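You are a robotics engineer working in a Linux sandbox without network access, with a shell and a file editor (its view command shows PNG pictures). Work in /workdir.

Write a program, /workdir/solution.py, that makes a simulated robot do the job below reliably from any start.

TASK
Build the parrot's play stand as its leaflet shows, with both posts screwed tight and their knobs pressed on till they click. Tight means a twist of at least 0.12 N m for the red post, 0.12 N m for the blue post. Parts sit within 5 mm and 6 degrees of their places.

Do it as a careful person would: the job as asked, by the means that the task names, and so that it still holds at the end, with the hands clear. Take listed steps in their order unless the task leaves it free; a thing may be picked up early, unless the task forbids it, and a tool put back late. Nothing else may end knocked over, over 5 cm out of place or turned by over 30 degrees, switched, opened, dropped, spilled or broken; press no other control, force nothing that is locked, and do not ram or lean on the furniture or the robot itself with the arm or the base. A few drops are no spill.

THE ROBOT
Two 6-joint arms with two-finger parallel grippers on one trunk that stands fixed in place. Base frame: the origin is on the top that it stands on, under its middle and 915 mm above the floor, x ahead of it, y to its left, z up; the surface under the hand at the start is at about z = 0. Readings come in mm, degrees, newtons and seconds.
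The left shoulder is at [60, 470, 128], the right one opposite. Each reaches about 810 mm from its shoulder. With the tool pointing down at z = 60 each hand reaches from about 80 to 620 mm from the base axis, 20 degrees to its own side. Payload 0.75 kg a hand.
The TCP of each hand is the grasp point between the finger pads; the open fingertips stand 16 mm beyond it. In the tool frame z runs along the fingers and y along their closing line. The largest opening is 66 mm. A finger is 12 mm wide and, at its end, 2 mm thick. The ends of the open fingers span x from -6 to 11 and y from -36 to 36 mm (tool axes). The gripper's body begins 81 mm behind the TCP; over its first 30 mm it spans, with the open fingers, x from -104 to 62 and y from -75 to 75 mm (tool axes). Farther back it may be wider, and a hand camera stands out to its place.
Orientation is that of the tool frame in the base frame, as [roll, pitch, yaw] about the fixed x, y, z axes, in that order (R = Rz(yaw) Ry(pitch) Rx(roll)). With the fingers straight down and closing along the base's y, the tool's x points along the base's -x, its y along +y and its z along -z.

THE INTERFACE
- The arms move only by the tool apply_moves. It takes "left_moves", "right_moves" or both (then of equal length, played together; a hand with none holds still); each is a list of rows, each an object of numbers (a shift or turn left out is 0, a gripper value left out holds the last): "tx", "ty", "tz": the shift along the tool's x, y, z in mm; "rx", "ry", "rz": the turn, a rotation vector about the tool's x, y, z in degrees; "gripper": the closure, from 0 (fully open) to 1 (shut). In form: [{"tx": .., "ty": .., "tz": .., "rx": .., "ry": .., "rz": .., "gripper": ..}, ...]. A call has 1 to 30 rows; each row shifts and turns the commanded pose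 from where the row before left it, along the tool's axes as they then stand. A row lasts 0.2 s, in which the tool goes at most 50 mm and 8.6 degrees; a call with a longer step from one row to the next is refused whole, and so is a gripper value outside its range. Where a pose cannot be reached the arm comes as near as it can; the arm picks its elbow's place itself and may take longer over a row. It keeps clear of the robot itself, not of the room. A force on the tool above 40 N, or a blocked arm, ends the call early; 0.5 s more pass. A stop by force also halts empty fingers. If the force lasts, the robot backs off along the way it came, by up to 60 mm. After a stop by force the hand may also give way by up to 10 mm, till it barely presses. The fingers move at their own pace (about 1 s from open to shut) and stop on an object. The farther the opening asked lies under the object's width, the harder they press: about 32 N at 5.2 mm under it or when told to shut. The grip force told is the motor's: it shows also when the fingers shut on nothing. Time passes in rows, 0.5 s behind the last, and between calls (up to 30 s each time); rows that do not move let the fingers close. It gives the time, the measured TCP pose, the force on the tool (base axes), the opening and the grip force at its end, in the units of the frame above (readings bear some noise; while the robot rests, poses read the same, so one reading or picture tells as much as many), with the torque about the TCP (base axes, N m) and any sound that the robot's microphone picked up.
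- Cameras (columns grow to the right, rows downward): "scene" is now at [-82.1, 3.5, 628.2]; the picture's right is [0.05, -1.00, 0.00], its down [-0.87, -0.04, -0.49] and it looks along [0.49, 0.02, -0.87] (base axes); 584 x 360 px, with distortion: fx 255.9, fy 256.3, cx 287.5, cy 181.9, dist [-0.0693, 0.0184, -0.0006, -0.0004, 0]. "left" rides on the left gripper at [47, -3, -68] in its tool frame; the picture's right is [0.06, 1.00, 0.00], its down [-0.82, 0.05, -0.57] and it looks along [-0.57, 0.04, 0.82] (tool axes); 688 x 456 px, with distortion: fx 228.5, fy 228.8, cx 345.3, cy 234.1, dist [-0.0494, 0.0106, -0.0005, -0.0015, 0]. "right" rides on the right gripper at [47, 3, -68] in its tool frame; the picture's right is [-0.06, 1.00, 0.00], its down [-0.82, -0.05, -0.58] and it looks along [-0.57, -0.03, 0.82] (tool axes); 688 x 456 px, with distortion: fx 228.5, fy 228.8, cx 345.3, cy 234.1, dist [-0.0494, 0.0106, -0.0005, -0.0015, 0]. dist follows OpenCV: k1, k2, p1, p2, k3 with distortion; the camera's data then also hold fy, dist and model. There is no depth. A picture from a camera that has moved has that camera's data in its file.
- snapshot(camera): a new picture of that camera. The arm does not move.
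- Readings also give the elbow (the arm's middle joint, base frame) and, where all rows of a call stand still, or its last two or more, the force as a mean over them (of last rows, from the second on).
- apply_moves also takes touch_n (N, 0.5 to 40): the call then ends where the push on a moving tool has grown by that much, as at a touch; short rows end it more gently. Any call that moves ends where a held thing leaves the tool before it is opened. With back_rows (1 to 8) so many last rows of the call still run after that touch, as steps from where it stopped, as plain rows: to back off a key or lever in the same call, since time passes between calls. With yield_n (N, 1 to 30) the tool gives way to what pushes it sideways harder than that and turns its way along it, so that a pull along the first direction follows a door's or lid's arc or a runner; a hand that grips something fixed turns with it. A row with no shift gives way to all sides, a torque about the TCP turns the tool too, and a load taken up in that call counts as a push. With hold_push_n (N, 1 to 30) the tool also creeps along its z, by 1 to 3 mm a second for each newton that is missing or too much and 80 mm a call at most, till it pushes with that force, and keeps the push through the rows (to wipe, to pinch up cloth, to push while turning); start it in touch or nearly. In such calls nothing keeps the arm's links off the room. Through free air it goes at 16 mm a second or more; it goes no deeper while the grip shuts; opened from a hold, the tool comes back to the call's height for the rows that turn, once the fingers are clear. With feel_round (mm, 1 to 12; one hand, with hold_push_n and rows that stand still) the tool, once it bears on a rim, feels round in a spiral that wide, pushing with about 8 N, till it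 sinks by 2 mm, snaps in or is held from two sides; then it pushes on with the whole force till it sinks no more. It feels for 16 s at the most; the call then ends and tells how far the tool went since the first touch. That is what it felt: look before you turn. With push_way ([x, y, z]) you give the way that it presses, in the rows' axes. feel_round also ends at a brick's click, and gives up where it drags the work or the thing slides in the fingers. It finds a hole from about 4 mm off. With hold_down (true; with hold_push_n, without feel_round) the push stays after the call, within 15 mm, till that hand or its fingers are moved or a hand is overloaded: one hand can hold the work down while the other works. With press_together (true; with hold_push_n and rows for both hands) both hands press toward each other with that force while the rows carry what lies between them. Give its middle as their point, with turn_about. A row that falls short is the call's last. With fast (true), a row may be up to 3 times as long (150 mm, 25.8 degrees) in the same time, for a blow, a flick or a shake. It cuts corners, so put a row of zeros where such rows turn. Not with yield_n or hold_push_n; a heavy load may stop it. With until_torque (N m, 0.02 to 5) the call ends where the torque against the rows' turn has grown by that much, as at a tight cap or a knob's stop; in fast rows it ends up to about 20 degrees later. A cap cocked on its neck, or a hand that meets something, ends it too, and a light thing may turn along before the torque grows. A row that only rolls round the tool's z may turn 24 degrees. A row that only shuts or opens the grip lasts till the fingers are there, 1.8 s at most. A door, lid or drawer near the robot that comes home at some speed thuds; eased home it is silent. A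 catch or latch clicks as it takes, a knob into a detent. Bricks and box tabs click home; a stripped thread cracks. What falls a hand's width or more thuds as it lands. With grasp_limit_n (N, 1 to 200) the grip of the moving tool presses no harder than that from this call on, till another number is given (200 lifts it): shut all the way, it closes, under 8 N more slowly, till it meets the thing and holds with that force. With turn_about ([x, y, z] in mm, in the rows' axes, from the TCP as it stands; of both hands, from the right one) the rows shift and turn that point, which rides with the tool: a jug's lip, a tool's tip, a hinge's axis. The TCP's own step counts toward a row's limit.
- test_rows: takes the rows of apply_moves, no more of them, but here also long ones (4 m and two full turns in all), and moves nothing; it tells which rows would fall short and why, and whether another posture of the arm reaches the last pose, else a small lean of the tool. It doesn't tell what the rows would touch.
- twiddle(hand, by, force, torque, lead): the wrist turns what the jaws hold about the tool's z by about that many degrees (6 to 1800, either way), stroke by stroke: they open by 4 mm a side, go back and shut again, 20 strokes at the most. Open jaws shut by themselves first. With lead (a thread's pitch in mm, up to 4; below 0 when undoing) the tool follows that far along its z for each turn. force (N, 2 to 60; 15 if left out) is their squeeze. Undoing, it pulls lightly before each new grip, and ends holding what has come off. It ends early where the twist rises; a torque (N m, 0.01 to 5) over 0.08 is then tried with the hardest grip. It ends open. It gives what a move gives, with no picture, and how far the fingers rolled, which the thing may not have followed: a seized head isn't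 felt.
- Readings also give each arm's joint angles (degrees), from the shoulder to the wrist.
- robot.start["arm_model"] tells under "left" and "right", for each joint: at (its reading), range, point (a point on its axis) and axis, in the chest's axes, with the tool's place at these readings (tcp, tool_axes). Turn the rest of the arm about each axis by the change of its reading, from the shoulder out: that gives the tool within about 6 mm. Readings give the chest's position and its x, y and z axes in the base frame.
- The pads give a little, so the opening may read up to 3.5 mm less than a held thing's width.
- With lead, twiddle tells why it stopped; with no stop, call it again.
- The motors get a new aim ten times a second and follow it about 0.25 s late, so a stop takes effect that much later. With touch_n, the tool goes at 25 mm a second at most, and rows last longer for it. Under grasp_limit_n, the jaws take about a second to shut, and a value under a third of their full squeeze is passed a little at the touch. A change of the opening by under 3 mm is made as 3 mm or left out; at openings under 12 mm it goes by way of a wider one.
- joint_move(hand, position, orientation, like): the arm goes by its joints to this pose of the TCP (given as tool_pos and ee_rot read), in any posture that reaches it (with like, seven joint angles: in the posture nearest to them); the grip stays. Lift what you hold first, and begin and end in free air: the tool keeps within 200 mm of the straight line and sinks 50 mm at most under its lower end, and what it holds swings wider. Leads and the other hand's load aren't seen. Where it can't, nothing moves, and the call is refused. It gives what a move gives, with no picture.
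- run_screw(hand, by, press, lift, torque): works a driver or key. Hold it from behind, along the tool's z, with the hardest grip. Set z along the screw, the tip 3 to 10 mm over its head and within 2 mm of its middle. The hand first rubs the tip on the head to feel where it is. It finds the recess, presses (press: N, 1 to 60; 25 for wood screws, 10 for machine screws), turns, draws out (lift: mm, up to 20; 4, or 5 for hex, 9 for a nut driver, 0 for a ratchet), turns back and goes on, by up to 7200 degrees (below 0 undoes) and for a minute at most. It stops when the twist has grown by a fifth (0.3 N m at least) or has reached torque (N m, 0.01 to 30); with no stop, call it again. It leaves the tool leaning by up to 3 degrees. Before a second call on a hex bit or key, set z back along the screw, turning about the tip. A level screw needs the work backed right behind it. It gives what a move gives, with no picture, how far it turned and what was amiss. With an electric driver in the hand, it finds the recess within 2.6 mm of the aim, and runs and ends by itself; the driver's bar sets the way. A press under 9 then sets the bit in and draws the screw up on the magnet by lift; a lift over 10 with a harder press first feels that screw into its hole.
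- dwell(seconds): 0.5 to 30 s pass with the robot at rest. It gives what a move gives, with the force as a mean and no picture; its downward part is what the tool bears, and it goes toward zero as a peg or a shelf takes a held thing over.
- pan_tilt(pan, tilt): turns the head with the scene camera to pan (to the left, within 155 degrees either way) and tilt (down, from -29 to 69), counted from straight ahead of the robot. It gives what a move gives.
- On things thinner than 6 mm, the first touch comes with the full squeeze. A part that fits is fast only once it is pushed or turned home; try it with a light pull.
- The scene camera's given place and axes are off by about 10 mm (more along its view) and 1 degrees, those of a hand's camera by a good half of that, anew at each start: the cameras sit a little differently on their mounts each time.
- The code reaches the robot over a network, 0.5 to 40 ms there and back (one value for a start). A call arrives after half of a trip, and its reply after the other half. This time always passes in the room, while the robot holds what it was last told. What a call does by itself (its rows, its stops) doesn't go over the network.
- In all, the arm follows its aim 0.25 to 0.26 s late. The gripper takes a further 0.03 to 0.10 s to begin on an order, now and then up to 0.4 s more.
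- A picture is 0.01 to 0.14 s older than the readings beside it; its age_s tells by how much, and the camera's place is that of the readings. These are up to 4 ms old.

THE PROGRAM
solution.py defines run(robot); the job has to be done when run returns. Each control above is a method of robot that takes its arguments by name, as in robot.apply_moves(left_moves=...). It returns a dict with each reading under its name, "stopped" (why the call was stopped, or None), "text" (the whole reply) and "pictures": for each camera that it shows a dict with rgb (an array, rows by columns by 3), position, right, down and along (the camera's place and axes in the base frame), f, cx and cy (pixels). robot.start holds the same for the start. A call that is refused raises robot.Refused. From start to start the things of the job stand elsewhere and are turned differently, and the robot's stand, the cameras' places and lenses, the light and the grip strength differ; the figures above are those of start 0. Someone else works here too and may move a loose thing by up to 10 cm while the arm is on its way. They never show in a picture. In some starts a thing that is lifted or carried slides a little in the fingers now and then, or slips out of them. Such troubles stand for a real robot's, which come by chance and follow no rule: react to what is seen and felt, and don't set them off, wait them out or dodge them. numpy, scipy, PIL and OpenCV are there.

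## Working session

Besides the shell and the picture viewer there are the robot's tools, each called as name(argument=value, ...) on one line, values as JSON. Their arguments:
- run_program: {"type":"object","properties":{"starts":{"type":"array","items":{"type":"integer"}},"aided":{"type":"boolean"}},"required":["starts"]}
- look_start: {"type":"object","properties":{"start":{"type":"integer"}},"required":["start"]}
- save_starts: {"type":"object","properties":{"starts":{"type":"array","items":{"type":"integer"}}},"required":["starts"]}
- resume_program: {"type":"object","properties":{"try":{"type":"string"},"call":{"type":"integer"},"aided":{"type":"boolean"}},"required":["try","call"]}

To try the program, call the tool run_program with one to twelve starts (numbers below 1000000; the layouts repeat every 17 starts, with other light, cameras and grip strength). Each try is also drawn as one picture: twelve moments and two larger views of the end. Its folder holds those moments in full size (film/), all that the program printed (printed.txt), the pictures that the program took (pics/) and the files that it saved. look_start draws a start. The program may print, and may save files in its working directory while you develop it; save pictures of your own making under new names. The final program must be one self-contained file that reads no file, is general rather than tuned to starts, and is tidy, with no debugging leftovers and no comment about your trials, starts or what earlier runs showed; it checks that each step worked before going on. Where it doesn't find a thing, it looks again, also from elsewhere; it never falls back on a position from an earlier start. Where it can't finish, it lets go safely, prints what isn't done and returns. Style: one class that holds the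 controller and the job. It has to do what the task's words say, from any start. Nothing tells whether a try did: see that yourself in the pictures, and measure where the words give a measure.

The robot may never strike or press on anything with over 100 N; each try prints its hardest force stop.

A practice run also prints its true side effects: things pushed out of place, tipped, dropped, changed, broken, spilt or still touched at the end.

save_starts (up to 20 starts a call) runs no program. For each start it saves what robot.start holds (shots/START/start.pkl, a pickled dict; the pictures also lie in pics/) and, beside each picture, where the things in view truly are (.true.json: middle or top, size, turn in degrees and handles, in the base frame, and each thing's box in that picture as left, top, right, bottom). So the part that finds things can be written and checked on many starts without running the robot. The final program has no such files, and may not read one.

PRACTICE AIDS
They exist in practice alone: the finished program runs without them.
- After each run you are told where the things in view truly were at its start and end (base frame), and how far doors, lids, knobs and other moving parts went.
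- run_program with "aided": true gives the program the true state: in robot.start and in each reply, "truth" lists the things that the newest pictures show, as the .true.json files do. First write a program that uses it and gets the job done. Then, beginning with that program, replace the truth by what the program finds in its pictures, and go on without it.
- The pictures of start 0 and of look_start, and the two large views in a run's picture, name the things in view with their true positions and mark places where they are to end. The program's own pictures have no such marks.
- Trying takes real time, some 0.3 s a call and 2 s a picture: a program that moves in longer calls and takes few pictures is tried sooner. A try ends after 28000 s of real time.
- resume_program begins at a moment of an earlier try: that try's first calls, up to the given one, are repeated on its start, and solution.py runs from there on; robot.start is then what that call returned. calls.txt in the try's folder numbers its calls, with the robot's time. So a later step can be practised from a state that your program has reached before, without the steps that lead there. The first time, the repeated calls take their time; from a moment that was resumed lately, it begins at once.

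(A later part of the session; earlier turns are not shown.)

View /workdir/dev/c.png

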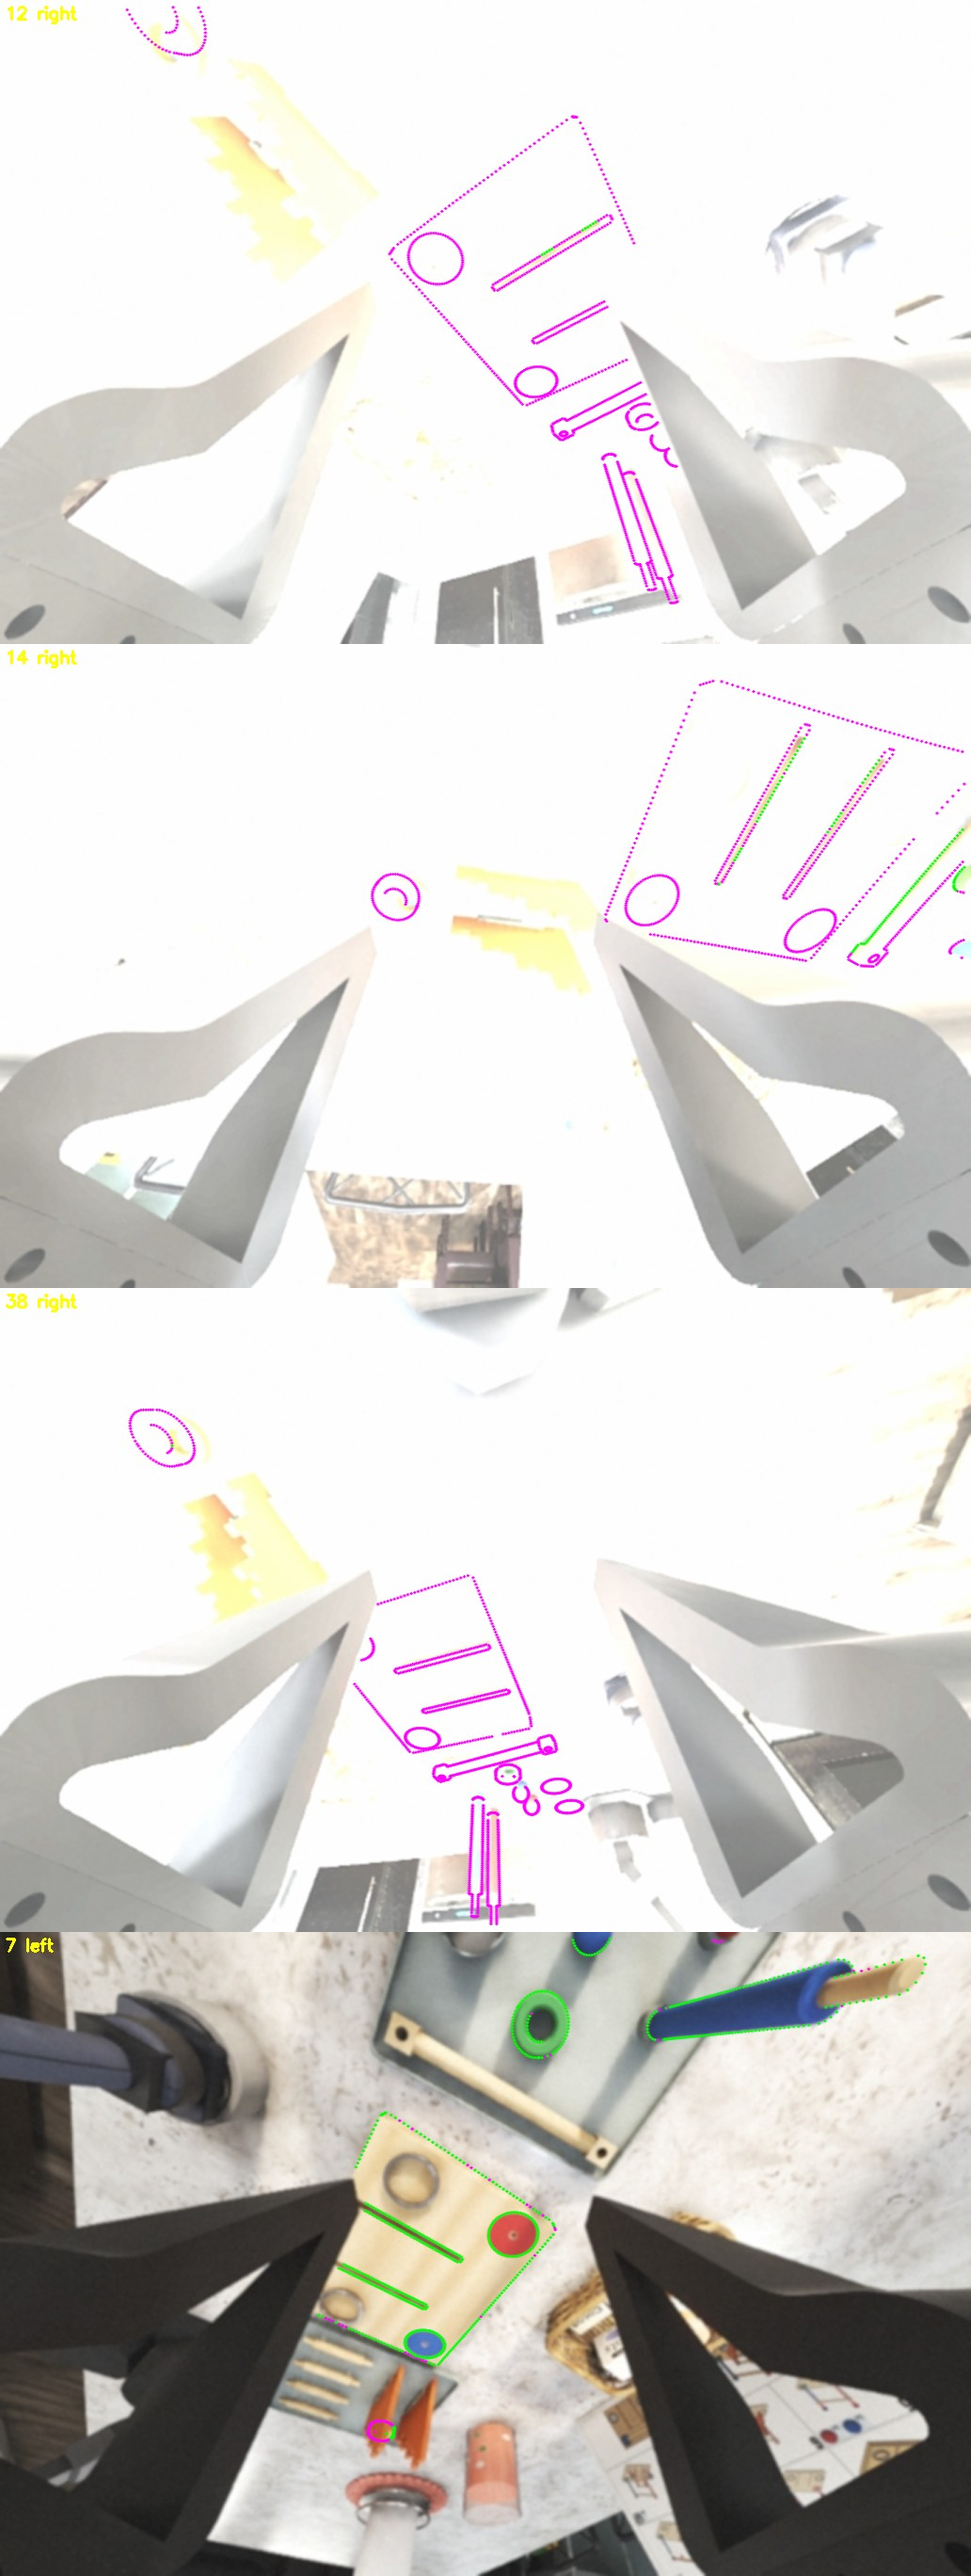

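```bash
cd /workdir; cat runs/051_start64/pics/000_right.json; echo; python3 - <<'E'
import cv2,glob,numpy as np,sys
sys.path.insert(0,'dev')
fs=sorted(glob.glob('runs/051_start64/pics/*_right.png'))
print(len(fs))
for f in fs[:60:3]+fs[60::12]:
    im=cv2.imread(f);print(f[-14:],im.mean().round(1),(im.min(2)>250).mean().round(2))
ims=[cv2.imread('runs/051_start64/pics/000_%s.png'%k) for k in('right','left','scene')]
ims[2]=cv2.resize(ims[2],(688,456))
cv2.imwrite('dev/c.png',np.vstack([np.hstack(ims[:2]),np.hstack([ims[2],cv2.imread(fs[-1])])]))
E
```

```text
{"position": [288.3, -302.0, 357.8], "right": [0.0575, 0.9983, -0.0072], "down": [0.8252, -0.0435, 0.5631], "along": [0.5618, -0.0384, -0.8264], "f": 228.5, "cx": 345.3, "cy": 234.1, "fy": 228.8, "dist": [-0.0494, 0.0106, -0.0005, -0.0015, 0], "model": "radial", "age_s": 0.085}
131
/000_right.png 232.4 0.68
/025_right.png 231.9 0.66
/046_right.png 234.7 0.65
/065_right.png 230.1 0.6
/087_right.png 233.8 0.67
/104_right.png 232.4 0.63
/126_right.png 239.6 0.7
/146_right.png 234.0 0.67
/162_right.png 241.6 0.7
/186_right.png 234.5 0.67
/204_right.png 237.0 0.67
/219_right.png 226.8 0.57
/239_right.png 236.5 0.67
/254_right.png 229.1 0.61
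/276_right.png 233.6 0.67
/294_right.png 234.4 0.68
/309_right.png 237.7 0.68
/346_right.png 234.1 0.62
/355_right.png 233.7 0.61
/365_right.png 238.3 0.63
/374_right.png 236.5 0.63
/473_right.png 232.1 0.55
/522_right.png 236.1 0.62
/590_right.png 242.4 0.7
/638_right.png 235.5 0.68
/686_right.png 231.5 0.63
```

View /workdir/dev/c.png

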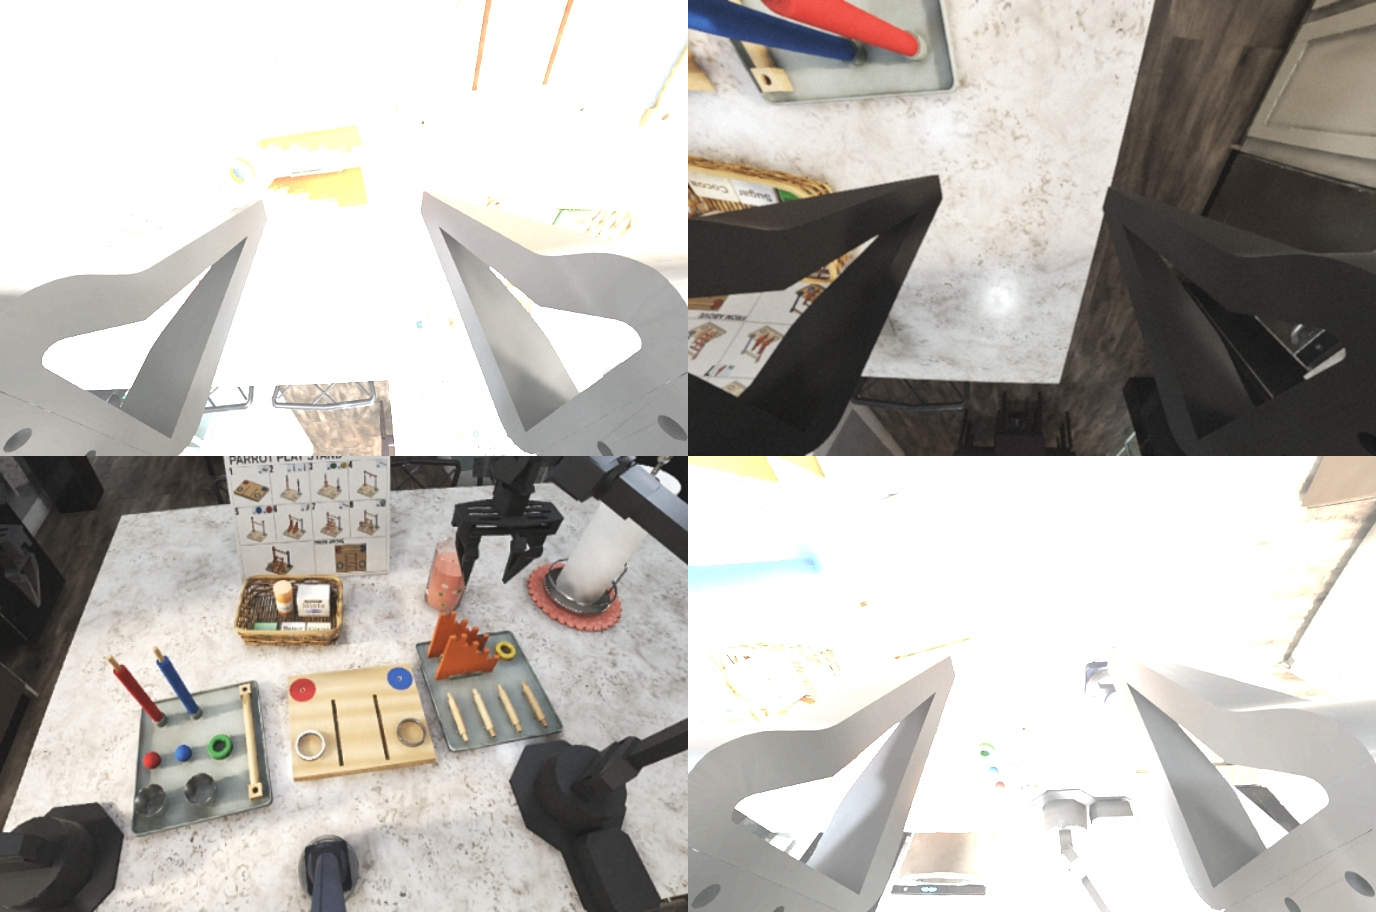

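save_starts(starts=[64,76,77,78,79,80,81,82,83,84,85,86,87,88,89,90,91,92,93,94])

```text
shots/64: start.pkl, pics/000_scene.true.json, pics/000_right.true.json, pics/000_left.true.json
shots/76: start.pkl, pics/000_scene.true.json, pics/000_right.true.json, pics/000_left.true.json
shots/77: start.pkl, pics/000_scene.true.json, pics/000_right.true.json, pics/000_left.true.json
shots/78: start.pkl, pics/000_scene.true.json, pics/000_right.true.json, pics/000_left.true.json
shots/79: start.pkl, pics/000_scene.true.json, pics/000_right.true.json, pics/000_left.true.json
shots/80: start.pkl, pics/000_scene.true.json, pics/000_right.true.json, pics/000_left.true.json
shots/81: start.pkl, pics/000_scene.true.json, pics/000_right.true.json, pics/000_left.true.json
shots/82: start.pkl, pics/000_scene.true.json, pics/000_right.true.json, pics/000_left.true.json
shots/83: start.pkl, pics/000_scene.true.json, pics/000_right.true.json, pics/000_left.true.json
shots/84: start.pkl, pics/000_scene.true.json, pics/000_right.true.json, pics/000_left.true.json
shots/85: start.pkl, pics/000_scene.true.json, pics/000_right.true.json, pics/000_left.true.json
shots/86: start.pkl, pics/000_scene.true.json, pics/000_right.true.json, pics/000_left.true.json
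shots/87: start.pkl, pics/000_scene.true.json, pics/000_right.true.json, pics/000_left.true.json
shots/88: start.pkl, pics/000_scene.true.json, pics/000_right.true.json, pics/000_left.true.json
shots/89: start.pkl, pics/000_scene.true.json, pics/000_right.true.json, pics/000_left.true.json
shots/90: start.pkl, pics/000_scene.true.json, pics/000_right.true.json, pics/000_left.true.json
shots/91: start.pkl, pics/000_scene.true.json, pics/000_right.true.json, pics/000_left.true.json
shots/92: start.pkl, pics/000_scene.true.json, pics/000_right.true.json, pics/000_left.true.json
shots/93: start.pkl, pics/000_scene.true.json, pics/000_right.true.json, pics/000_left.true.json
shots/94: start.pkl, pics/000_scene.true.json, pics/000_right.true.json, pics/000_left.true.json
```

```bash
cd /workdir; cat > dev/expo.py <<'E'
import cv2,glob,numpy as np,re,sys
rows={}
for d in sorted(glob.glob('/workdir/shots/*'))+sorted(glob.glob('/workdir/runs/*')):
    r=[]
    for k in ('left','right','scene'):
        fs=sorted(glob.glob(d+'/pics/*_%s.png'%k))
        if not fs: r=None;break
        im=cv2.imread(fs[0]);r+=[im.mean(),(im.min(2)>248).mean()*100,np.percentile(im.max(2),90)]
    if r: rows[d[9:]]=r
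a=np.array(list(rows.values()))
print(len(a));np.set_printoptions(precision=0,suppress=True,linewidth=200)
for q in (0,5,50,95,100): print(q,np.percentile(a,q,axis=0))
for k,r in rows.items():
    if max(r[1::3])>8 or min(r[2::3])<130: print(k,np.array(r))
E
python3 dev/expo.py
```

```text
69
0 [ 99.   0. 190. 110.   0. 173. 102.   0. 164.]
5 [113.   0. 218. 132.   0. 216. 129.   0. 191.]
50 [129.   1. 240. 150.   0. 236. 148.   0. 234.]
95 [151.  21. 255. 174.  16. 255. 174.  23. 255.]
100 [171.  34. 255. 232.  69. 255. 184.  45. 255.]
shots/10 [145.   0. 254. 155.   1. 241. 160.   8. 252.]
shots/12 [157.  15. 255. 148.   0. 236. 133.   0. 209.]
shots/14 [125.   1. 232. 137.   0. 216. 178.  36. 255.]
shots/64 [117.   0. 235. 232.  69. 255. 153.   0. 241.]
shots/77 [121.   0. 225. 167.   9. 255. 180.  45. 255.]
shots/92 [125.   2. 239. 170.  13. 255. 133.   0. 215.]
shots/94 [137.  18. 255. 157.   3. 250. 175.  33. 255.]
runs/047_start36 [114.   0. 227. 173.  15. 255. 172.   1. 242.]
runs/047_start38 [147.  25. 255. 159.   0. 236. 156.   0. 226.]
runs/048_start50 [147.  13. 255. 164.   9. 253. 135.   0. 222.]
runs/049_start44 [135.   6. 254. 175.  16. 255. 165.   0. 246.]
runs/050_start55 [146.  25. 255. 143.   0. 234. 132.   0. 215.]
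runs/050_start56 [171.  34. 255. 144.   0. 232. 128.   0. 209.]
runs/050_start58 [144.  16. 255. 162.   5. 251. 160.   2. 243.]
runs/051_start64 [117.   0. 235. 232.  69. 255. 153.   0. 241.]
runs/051_start69 [140.  23. 255. 110.   0. 173. 184.  42. 255.]
runs/051_start70 [136.  18. 255. 144.   0. 226. 147.   0. 229.]
runs/051_start72 [122.   2. 243. 176.  26. 255. 166.   0. 231.]
```

save_starts(starts=[5000,5001,5002,5003,5004,5005,5006,5007,5008,5009,5010,5011,5012,5013,5014,5015,5016,5017,5018,5019])

```text
shots/5000: start.pkl, pics/000_scene.true.json, pics/000_right.true.json, pics/000_left.true.json
shots/5001: start.pkl, pics/000_scene.true.json, pics/000_right.true.json, pics/000_left.true.json
shots/5002: start.pkl, pics/000_scene.true.json, pics/000_right.true.json, pics/000_left.true.json
shots/5003: start.pkl, pics/000_scene.true.json, pics/000_right.true.json, pics/000_left.true.json
shots/5004: start.pkl, pics/000_scene.true.json, pics/000_right.true.json, pics/000_left.true.json
shots/5005: start.pkl, pics/000_scene.true.json, pics/000_right.true.json, pics/000_left.true.json
shots/5006: start.pkl, pics/000_scene.true.json, pics/000_right.true.json, pics/000_left.true.json
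shots/5007: start.pkl, pics/000_scene.true.json, pics/000_right.true.json, pics/000_left.true.json
shots/5008: start.pkl, pics/000_scene.true.json, pics/000_right.true.json, pics/000_left.true.json
shots/5009: start.pkl, pics/000_scene.true.json, pics/000_right.true.json, pics/000_left.true.json
shots/5010: start.pkl, pics/000_scene.true.json, pics/000_right.true.json, pics/000_left.true.json
shots/5011: start.pkl, pics/000_scene.true.json, pics/000_right.true.json, pics/000_left.true.json
shots/5012: start.pkl, pics/000_scene.true.json, pics/000_right.true.json, pics/000_left.true.json
shots/5013: start.pkl, pics/000_scene.true.json, pics/000_right.true.json, pics/000_left.true.json
shots/5014: start.pkl, pics/000_scene.true.json, pics/000_right.true.json, pics/000_left.true.json
shots/5015: start.pkl, pics/000_scene.true.json, pics/000_right.true.json, pics/000_left.true.json
shots/5016: start.pkl, pics/000_scene.true.json, pics/000_right.true.json, pics/000_left.true.json
shots/5017: start.pkl, pics/000_scene.true.json, pics/000_right.true.json, pics/000_left.true.json
shots/5018: start.pkl, pics/000_scene.true.json, pics/000_right.true.json, pics/000_left.true.json
shots/5019: start.pkl, pics/000_scene.true.json, pics/000_right.true.json, pics/000_left.true.json
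```

save_starts(starts=[5020,5021,5022,5023,5024,5025,5026,5027,5028,5029,5030,5031,5032,5033,5034,5035,5036,5037,5038,5039])

```text
shots/5020: start.pkl, pics/000_scene.true.json, pics/000_right.true.json, pics/000_left.true.json
shots/5021: start.pkl, pics/000_scene.true.json, pics/000_right.true.json, pics/000_left.true.json
shots/5022: start.pkl, pics/000_scene.true.json, pics/000_right.true.json, pics/000_left.true.json
shots/5023: start.pkl, pics/000_scene.true.json, pics/000_right.true.json, pics/000_left.true.json
shots/5024: start.pkl, pics/000_scene.true.json, pics/000_right.true.json, pics/000_left.true.json
shots/5025: start.pkl, pics/000_scene.true.json, pics/000_right.true.json, pics/000_left.true.json
shots/5026: start.pkl, pics/000_scene.true.json, pics/000_right.true.json, pics/000_left.true.json
shots/5027: start.pkl, pics/000_scene.true.json, pics/000_right.true.json, pics/000_left.true.json
shots/5028: start.pkl, pics/000_scene.true.json, pics/000_right.true.json, pics/000_left.true.json
shots/5029: start.pkl, pics/000_scene.true.json, pics/000_right.true.json, pics/000_left.true.json
shots/5030: start.pkl, pics/000_scene.true.json, pics/000_right.true.json, pics/000_left.true.json
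shots/5031: start.pkl, pics/000_scene.true.json, pics/000_right.true.json, pics/000_left.true.json
shots/5032: start.pkl, pics/000_scene.true.json, pics/000_right.true.json, pics/000_left.true.json
shots/5033: start.pkl, pics/000_scene.true.json, pics/000_right.true.json, pics/000_left.true.json
shots/5034: start.pkl, pics/000_scene.true.json, pics/000_right.true.json, pics/000_left.true.json
shots/5035: start.pkl, pics/000_scene.true.json, pics/000_right.true.json, pics/000_left.true.json
shots/5036: start.pkl, pics/000_scene.true.json, pics/000_right.true.json, pics/000_left.true.json
shots/5037: start.pkl, pics/000_scene.true.json, pics/000_right.true.json, pics/000_left.true.json
shots/5038: start.pkl, pics/000_scene.true.json, pics/000_right.true.json, pics/000_left.true.json
shots/5039: start.pkl, pics/000_scene.true.json, pics/000_right.true.json, pics/000_left.true.json
```

save_starts(starts=[5040,5041,5042,5043,5044,5045,5046,5047,5048,5049,5050,5051,5052,5053,5054,5055,5056,5057,5058,5059])

```text
shots/5040: start.pkl, pics/000_scene.true.json, pics/000_right.true.json, pics/000_left.true.json
shots/5041: start.pkl, pics/000_scene.true.json, pics/000_right.true.json, pics/000_left.true.json
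shots/5042: start.pkl, pics/000_scene.true.json, pics/000_right.true.json, pics/000_left.true.json
shots/5043: start.pkl, pics/000_scene.true.json, pics/000_right.true.json, pics/000_left.true.json
shots/5044: start.pkl, pics/000_scene.true.json, pics/000_right.true.json, pics/000_left.true.json
shots/5045: start.pkl, pics/000_scene.true.json, pics/000_right.true.json, pics/000_left.true.json
shots/5046: start.pkl, pics/000_scene.true.json, pics/000_right.true.json, pics/000_left.true.json
shots/5047: start.pkl, pics/000_scene.true.json, pics/000_right.true.json, pics/000_left.true.json
shots/5048: start.pkl, pics/000_scene.true.json, pics/000_right.true.json, pics/000_left.true.json
shots/5049: start.pkl, pics/000_scene.true.json, pics/000_right.true.json, pics/000_left.true.json
shots/5050: start.pkl, pics/000_scene.true.json, pics/000_right.true.json, pics/000_left.true.json
shots/5051: start.pkl, pics/000_scene.true.json, pics/000_right.true.json, pics/000_left.true.json
shots/5052: start.pkl, pics/000_scene.true.json, pics/000_right.true.json, pics/000_left.true.json
shots/5053: start.pkl, pics/000_scene.true.json, pics/000_right.true.json, pics/000_left.true.json
shots/5054: start.pkl, pics/000_scene.true.json, pics/000_right.true.json, pics/000_left.true.json
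shots/5055: start.pkl, pics/000_scene.true.json, pics/000_right.true.json, pics/000_left.true.json
shots/5056: start.pkl, pics/000_scene.true.json, pics/000_right.true.json, pics/000_left.true.json
shots/5057: start.pkl, pics/000_scene.true.json, pics/000_right.true.json, pics/000_left.true.json
shots/5058: start.pkl, pics/000_scene.true.json, pics/000_right.true.json, pics/000_left.true.json
shots/5059: start.pkl, pics/000_scene.true.json, pics/000_right.true.json, pics/000_left.true.json
```

save_starts(starts=[5060,5061,5062,5063,5064,5065,5066,5067,5068,5069,5070,5071,5072,5073,5074,5075,5076,5077,5078,5079])

```text
shots/5060: start.pkl, pics/000_scene.true.json, pics/000_right.true.json, pics/000_left.true.json
shots/5061: start.pkl, pics/000_scene.true.json, pics/000_right.true.json, pics/000_left.true.json
shots/5062: start.pkl, pics/000_scene.true.json, pics/000_right.true.json, pics/000_left.true.json
shots/5063: start.pkl, pics/000_scene.true.json, pics/000_right.true.json, pics/000_left.true.json
shots/5064: start.pkl, pics/000_scene.true.json, pics/000_right.true.json, pics/000_left.true.json
shots/5065: start.pkl, pics/000_scene.true.json, pics/000_right.true.json, pics/000_left.true.json
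shots/5066: start.pkl, pics/000_scene.true.json, pics/000_right.true.json, pics/000_left.true.json
shots/5067: start.pkl, pics/000_scene.true.json, pics/000_right.true.json, pics/000_left.true.json
shots/5068: start.pkl, pics/000_scene.true.json, pics/000_right.true.json, pics/000_left.true.json
shots/5069: start.pkl, pics/000_scene.true.json, pics/000_right.true.json, pics/000_left.true.json
shots/5070: start.pkl, pics/000_scene.true.json, pics/000_right.true.json, pics/000_left.true.json
shots/5071: start.pkl, pics/000_scene.true.json, pics/000_right.true.json, pics/000_left.true.json
shots/5072: start.pkl, pics/000_scene.true.json, pics/000_right.true.json, pics/000_left.true.json
shots/5073: start.pkl, pics/000_scene.true.json, pics/000_right.true.json, pics/000_left.true.json
shots/5074: start.pkl, pics/000_scene.true.json, pics/000_right.true.json, pics/000_left.true.json
shots/5075: start.pkl, pics/000_scene.true.json, pics/000_right.true.json, pics/000_left.true.json
shots/5076: start.pkl, pics/000_scene.true.json, pics/000_right.true.json, pics/000_left.true.json
shots/5077: start.pkl, pics/000_scene.true.json, pics/000_right.true.json, pics/000_left.true.json
shots/5078: start.pkl, pics/000_scene.true.json, pics/000_right.true.json, pics/000_left.true.json
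shots/5079: start.pkl, pics/000_scene.true.json, pics/000_right.true.json, pics/000_left.true.json
```

save_starts(starts=[5080,5081,5082,5083,5084,5085,5086,5087,5088,5089,5090,5091,5092,5093,5094,5095,5096,5097,5098,5099])

```text
shots/5080: start.pkl, pics/000_scene.true.json, pics/000_right.true.json, pics/000_left.true.json
shots/5081: start.pkl, pics/000_scene.true.json, pics/000_right.true.json, pics/000_left.true.json
shots/5082: start.pkl, pics/000_scene.true.json, pics/000_right.true.json, pics/000_left.true.json
shots/5083: start.pkl, pics/000_scene.true.json, pics/000_right.true.json, pics/000_left.true.json
shots/5084: start.pkl, pics/000_scene.true.json, pics/000_right.true.json, pics/000_left.true.json
shots/5085: start.pkl, pics/000_scene.true.json, pics/000_right.true.json, pics/000_left.true.json
shots/5086: start.pkl, pics/000_scene.true.json, pics/000_right.true.json, pics/000_left.true.json
shots/5087: start.pkl, pics/000_scene.true.json, pics/000_right.true.json, pics/000_left.true.json
shots/5088: start.pkl, pics/000_scene.true.json, pics/000_right.true.json, pics/000_left.true.json
shots/5089: start.pkl, pics/000_scene.true.json, pics/000_right.true.json, pics/000_left.true.json
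shots/5090: start.pkl, pics/000_scene.true.json, pics/000_right.true.json, pics/000_left.true.json
shots/5091: start.pkl, pics/000_scene.true.json, pics/000_right.true.json, pics/000_left.true.json
shots/5092: start.pkl, pics/000_scene.true.json, pics/000_right.true.json, pics/000_left.true.json
shots/5093: start.pkl, pics/000_scene.true.json, pics/000_right.true.json, pics/000_left.true.json
shots/5094: start.pkl, pics/000_scene.true.json, pics/000_right.true.json, pics/000_left.true.json
shots/5095: start.pkl, pics/000_scene.true.json, pics/000_right.true.json, pics/000_left.true.json
shots/5096: start.pkl, pics/000_scene.true.json, pics/000_right.true.json, pics/000_left.true.json
shots/5097: start.pkl, pics/000_scene.true.json, pics/000_right.true.json, pics/000_left.true.json
shots/5098: start.pkl, pics/000_scene.true.json, pics/000_right.true.json, pics/000_left.true.json
shots/5099: start.pkl, pics/000_scene.true.json, pics/000_right.true.json, pics/000_left.true.json
```

```bash
cd /workdir; python3 dev/expo.py | grep -v "^runs"
```

```text
169
0 [ 92.   0. 182. 102.   0. 160. 102.   0. 164.]
5 [114.   0. 213. 129.   0. 212. 130.   0. 204.]
50 [129.   0. 237. 149.   0. 235. 147.   0. 229.]
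95 [153.  18. 255. 171.  15. 255. 166.  12. 255.]
100 [171.  37. 255. 232.  69. 255. 184.  45. 255.]
shots/10 [145.   0. 254. 155.   1. 241. 160.   8. 252.]
shots/12 [157.  15. 255. 148.   0. 236. 133.   0. 209.]
shots/14 [125.   1. 232. 137.   0. 216. 178.  36. 255.]
shots/5008 [114.   0. 213. 169.  15. 255. 159.   0. 227.]
shots/5013 [148.   0. 240. 163.   8. 254. 158.   1. 254.]
shots/5015 [129.   9. 251. 149.   0. 231. 160.   0. 221.]
shots/5017 [140.  11. 255. 152.   1. 241. 151.   0. 222.]
shots/5021 [143.  12. 254. 102.   0. 160. 171.  26. 255.]
shots/5022 [156.   9. 255. 158.   1. 252. 162.  30. 255.]
shots/5028 [150.   8. 255. 137.   0. 218. 145.   0. 236.]
shots/5029 [125.   1. 242. 143.   0. 233. 163.  26. 255.]
shots/5033 [122.   0. 209. 174.  34. 255. 142.   0. 228.]
shots/5037 [150.   9. 255. 151.   0. 236. 159.   0. 239.]
shots/5040 [146.   0. 241. 169.  12. 255. 160.   0. 238.]
shots/5046 [129.   1. 245. 180.  34. 255. 155.   1. 241.]
shots/5055 [119.   0. 238. 182.  33. 255. 159.   0. 225.]
shots/5059 [134.  11. 255. 153.   1. 238. 147.   0. 223.]
shots/5064 [147.  31. 255. 147.   0. 228. 158.   2. 255.]
shots/5082 [145.  19. 255. 147.   0. 243. 155.   0. 230.]
shots/5084 [137.  13. 255. 159.   2. 254. 159.   1. 241.]
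shots/5085 [146.  26. 255. 155.   0. 255. 144.   0. 228.]
shots/5089 [162.  37. 255. 151.   0. 233. 137.   0. 218.]
shots/5091 [155.   4. 254. 161.   0. 246. 163.  14. 255.]
shots/5095 [143.   9. 255. 140.   0. 224. 148.   0. 229.]
shots/5096 [125.   0. 231. 172.  15. 255. 144.   0. 241.]
shots/5098 [140.   0. 238. 139.   0. 220. 163.  23. 255.]
shots/64 [117.   0. 235. 232.  69. 255. 153.   0. 241.]
shots/77 [121.   0. 225. 167.   9. 255. 180.  45. 255.]
shots/92 [125.   2. 239. 170.  13. 255. 133.   0. 215.]
shots/94 [137.  18. 255. 157.   3. 250. 175.  33. 255.]
```

```bash
cd /workdir; cat src/j_job.py
```

```text
    # ------------------------------------------------------------ screwing

    def roll(self, arm, by, pace=23.0, **options):
        """Turns the last joint alone, and tells why it stopped early if it did."""
        count = min(int(abs(by) / pace) + 1, 30)
        arm.aim = arm.aim @ about(2, by)
        amiss = self.note(self.robot.apply_moves(**{arm.hand + '_moves': [{'rz': by / count}] * count}, **options))
        if amiss:
            self.guess_aim(arm)
        return amiss

    def twist(self, arm, post, by, pace, torque):
        """Grips the post from above and turns it; tells whether the twist rose by torque."""
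        def grasp():
            tool = self.where(arm.tool)
            return pose(apply(self.where(post), SCREW_HOLD[:3, 3]), align(tool[:3, 2], -Z) @ tool[:3, :3])

        self.steer(arm, arm.tool, grasp, 1.2)
        self.grip(arm, 0, grasp_limit_n=200)
        if not -6 < arm.opening - post.style.width < 3:
            raise Trouble(f'the fingers have missed the {post.name}')
        before = arm.q[5]
        stopped = self.roll(arm, by, pace, until_torque=torque)
        self.report('twist', torque, arm.q[5] - before, self.reading[arm.hand + '_torque'][2], bool(stopped), gap(post.seat, post.place)[2])
        self.grip(arm, 40)
        self.loosen(post, (0.1, 0.1, 1.5, 0.3, 0.3, 0))
        self.loosen(self.base, (1.5, 1.5, 0, 0, 0, 0.7))
        if stopped and 'torque' not in stopped and 'left the tool' not in stopped:
            raise Trouble(stopped)
        return bool(stopped) and 'torque' in stopped

    def screw(self, post):
        """Screws a post that stands in its hole down till it is tight."""
        def height():
            return gap(post.seat, post.place)[2]

        rise = gap(self.seat_of(post), self.where(post))[2]
        self.put(post, shifted(post.seat, rise * Z), (0.3, 0.3, 1.5, 0.5, 0.5, 0), self.base)
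        held = ANY_YAW @ SCREW_HOLD
        ways = np.vstack([np.stack([held @ pose(away), held], 1) for away in (-88 * Z, 40 * X - 25 * Z, -40 * X - 25 * Z)])
        costs = {hand: self.rate(arm, self.where(post) @ ways, 40)[0] for hand, arm in self.arms.items()}
        arm = self.arms[min(HANDS, key=lambda hand: costs[hand].min())]
        near, on = ways[costs[arm.hand].argmin()]
        if costs[arm.hand].min() == np.inf:
            raise Trouble(f'no hand can turn the {post.name}')
        self.report('screw', arm.hand, costs[arm.hand].min(), near[:3, 3])
        self.park(self.other(arm))
        arm.closure = 1 - 40 / OPEN
        self.reach(arm, self.where(post) @ near)
        self.steer(arm, arm.tool, lambda: self.where(post) @ near, 4.0, 2)
        self.glide(arm, self.where(post) @ on, 8.0)
        for stroke in range(8):
            self.expect_free(self.roll(arm, -150 - arm.q[5]))
            if self.twist(arm, post, 300, 23 if height() > 3 else 10, 0.1):
                self.expect_free(self.roll(arm, np.clip(arm.q[5], -150, 90) - arm.q[5] - 1))
                post.fast = (self.twist(arm, post, 28, 4, 0.17) or self.twist(arm, post, 22, 4, 0.13)) and height() < 2
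                if post.fast:
                    break
        self.look(arm.hand)
        self.report('height', gap(post.seat, post.place))
        self.expect_free(self.roll(arm, self.joints_to(arm, self.where(post) @ on)[5] - self.posture(arm)[5]))
        self.glide(arm, self.where(post) @ near)
        if not post.fast:
            raise Trouble(f'the {post.name} does not get tight')

    # ------------------------------------------------------------ pressing

    def bear(self, arm, force):
        """Makes the tool push down with about that force, by commanding each joint as far as it will trail."""
        tool, points, axes = links(arm.hand, arm.q)
        load = burdens(arm.hand, arm.q)
        extra = (cross(apply(tool, 16 * Z) - points, -force / 1000 * Z) * axes).sum(1)
        lead = np.clip(extra / 0.5, -1, 1)
        aim = links(arm.hand, arm.q + (arm.trail * np.c_[load - extra, lead, lead * np.abs(load - extra)]).sum(1))[0]
        return self.command(arm, [*between(arm.aim, aim, 3), aim, aim])

    def press(self, knob):
        """Presses a knob that stands on its pin down with the fingertips, till it clicks."""
        def over(height):
            return shifted(pose(self.where(knob)[:3, 3]) @ tool, height * Z)

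        tools = np.array([hold_at(27 * Z, lean, depth=16) @ pose(-min(lean / 2.5, 4) * X) for lean in (0, 10, 20, 30)])
        tools = (ANY_YAW @ tools[:, None]).reshape(-1, 4, 4)
        ways = np.stack([shifted(tools, self.where(knob)[:3, 3] + height * Z) for height in (25, 4)], 1)
        costs = {hand: self.rate(arm, ways, 8)[0] + angle_between(tools[:, :3, 2], -Z) / 12 for hand, arm in self.arms.items()}
        arm = self.arms[min(HANDS, key=lambda hand: costs[hand].min())]
        tool = tools[costs[arm.hand].argmin()]
        if costs[arm.hand].min() == np.inf:
            raise Trouble(f'no hand can press the {knob.name}')
        self.report('press', arm.hand, costs[arm.hand].min(), angle_between(tool[:3, 2], -Z))
        self.park(self.other(arm))
        self.grip(arm, 8)
        self.reach(arm, over(25))
        self.steer(arm, arm.tool, lambda: over(25), 4.0, 1)
        self.glide(arm, over(6), 5.0)
        self.steer(arm, arm.tool, lambda: over(5), 1.2)
        self.glide(arm, over(-3), 3.0, free=False)
        for force in (10, 17, 24, 30, 36):
            if self.clicked or self.bear(arm, force):
                break
            self.report('bear', force, self.reading[arm.hand + '_contact_force'], gap(over(0), self.where(arm.tool)))
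        knob.fast = self.clicked
        self.glide(arm, over(25), 5.0, free=False)
        self.loosen(knob, (0.5, 0.5, 2, 0, 0, 0))
        self.loosen(self.base, (1.5, 1.5, 0, 0, 0, 0.7))
        self.look(arm.hand)
        self.report('knob at', gap(knob.seat, knob.place))
        if not knob.fast:
            raise Trouble(f'the {knob.name} does not click')

    # ------------------------------------------------------------ the job

    def draw_back(self, arm):
        """Gets a hand clear of whatever it is close to, with what it holds."""
        clearance = self.clearances(arm, self.posture(arm)).min()
        if arm.held:
            now = self.offsets(arm, arm.held, self.seat_of(arm.held))
            over_seat = length(gap(self.seat_of(arm.held), self.where(arm.held))[:2]) < 15
            self.lift(arm, max(25 * (clearance < 12), over_seat * (arm.held.style.rise - now.height)))
        elif clearance < 12:
            self.grip(arm, arm.opening + 17 * (arm.closure > 0.95))
            for distance in (70, 35):
                if self.reaches(arm, self.where(arm.tool) @ pose(-distance * Z)):
                    return self.back_off(arm, distance)

    def confirm(self, thing):
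        """Makes sure where a thing is: by a look at where it was, or else by a search."""
        if not (thing.found and self.is_there(thing)):
            self.search(thing, apply(self.where(thing), thing.form.middle)[:2])

    def recover(self, thing, regrip):
        """Gets the hands clear after trouble with a part, and makes sure where things are."""
        self.watching = False
        for arm in self.arms.values():
            self.draw_back(arm)
        self.confirm(self.base)
        if not self.holder(thing):
            self.confirm(thing)
        elif regrip:
            self.put_aside(self.holder(thing))

    def check_on_parts(self, arm=None):
        """Looks over the loose things from the head, and from a hand over those near it.

        It goes to see any that do not show where they were, and tells whether one has been moved.
        """
        shares, moved = {}, False
        for name, reach in [('scene', np.inf)] + ([(arm.hand, 300)] if arm else []):
            eye = self.look(name).pose[:3, 3]
            self.report(name, ' '.join('%s:%d/%d' % (t.name[0] + t.name.split()[-1][0], 100 * t.share, t.shown) for t in self.known() if t.parent is None))
            for thing in self.known():
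                if thing.parent is None and thing.shown > 12 and length(self.where(thing)[:3, 3] - eye) < reach:
                    shares[thing.name] = max(thing.share, shares.get(thing.name, 0))
        for thing in [self.things[name] for name, share in shares.items() if share < 0.3]:
            before = self.where(thing)
            with suppress(Trouble):
                self.confirm(thing)
            self.report('DOUBT', thing.name, shares[thing.name], thing.found, gap(before, self.where(thing)))
            moved |= not thing.found or length(gap(before, self.where(thing))[:3]) > 6
        return moved

    def install(self, thing, attempt):
        """Puts a part in its place and makes it fast; at every second new attempt it is taken afresh."""
        if attempt or not thing.found:
            self.recover(thing, regrip=attempt % 2 == 0)
        if not self.is_seated(thing):
            if not self.holder(thing):
                self.check_on_parts()
                if not thing.found:
                    raise Trouble(f'the {thing.name} is gone')
                self.fetch(thing)
            self.clicked = False
            self.bring(self.holder(thing))
        if not thing.fast:
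            (self.screw if thing.kind == 'post' else self.press)(thing)
        self.checkpoint('DONE ' + thing.name)

    def do_step(self, things):
        """Installs the parts of one step of the leaflet, starting over after each trouble.

        A part that no hand can take waits for the others, which may be in its way.
        """
        queue = [(thing, 0) for thing in things]
        while queue:
            thing, attempt = queue.pop(0)
            try:
                self.install(thing, attempt)
            except (Trouble, self.robot.Refused) as trouble:
                print(f'Trouble with the {thing.name}: {trouble}')
                self.report('TROUBLE', trouble)
                self.checkpoint('trouble')
                if attempt < 5:
                    queue.insert(len(queue) if isinstance(trouble, Blocked) else 0, (thing, attempt + 1))
                elif not self.is_seated(thing):
                    raise Trouble(f'the {thing.name} could not be put in its place')

    def do_steps(self):
        for _, things in groupby(self.left_to_do(), lambda thing: thing.kind):
            self.do_step(things)

    def inspect(self):
        """Looks the stand over with both hands; a part that neither sees in its place counts as lost."""
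        shares = {}
        for arm in self.arms.values():
            self.park(self.other(arm))
            picture = self.view(arm, self.where(self.base)[:2, 3], 450)
            if picture:
                self.look(arm.hand, picture)
                for thing in self.known():
                    if thing.shown > 15:
                        shares[thing.name] = max(thing.share, shares.get(thing.name, 0))
        self.report('inspect', {name: round(float(share), 2) for name, share in shares.items()})
        for name, share in shares.items():
            self.things[name].found = share > 0.25

    def left_to_do(self):
        return [thing for thing in map(self.things.get, seats()) if not (self.is_seated(thing) and thing.fast)]

    def build(self):
        self.survey()
        self.checkpoint('survey')
        self.do_steps()
        self.inspect()
        self.do_steps()

    def finish(self):
        """Leaves nothing in the hands, takes them out of the way and says what is not done."""
        for arm in self.arms.values():
            try:
                self.draw_back(arm)
                if arm.held:
                    self.put_aside(arm)
                self.park(arm)
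            except (Trouble, self.robot.Refused) as trouble:
                print(trouble)
        names = [thing.name for thing in self.left_to_do()]
        print('Not done: ' + ', '.join(names) if names else 'The play stand is built.')

    def run(self):
        try:
            self.build()
        except (Trouble, self.robot.Refused) as trouble:
            print(f'Giving up: {trouble}')
        self.finish()
```

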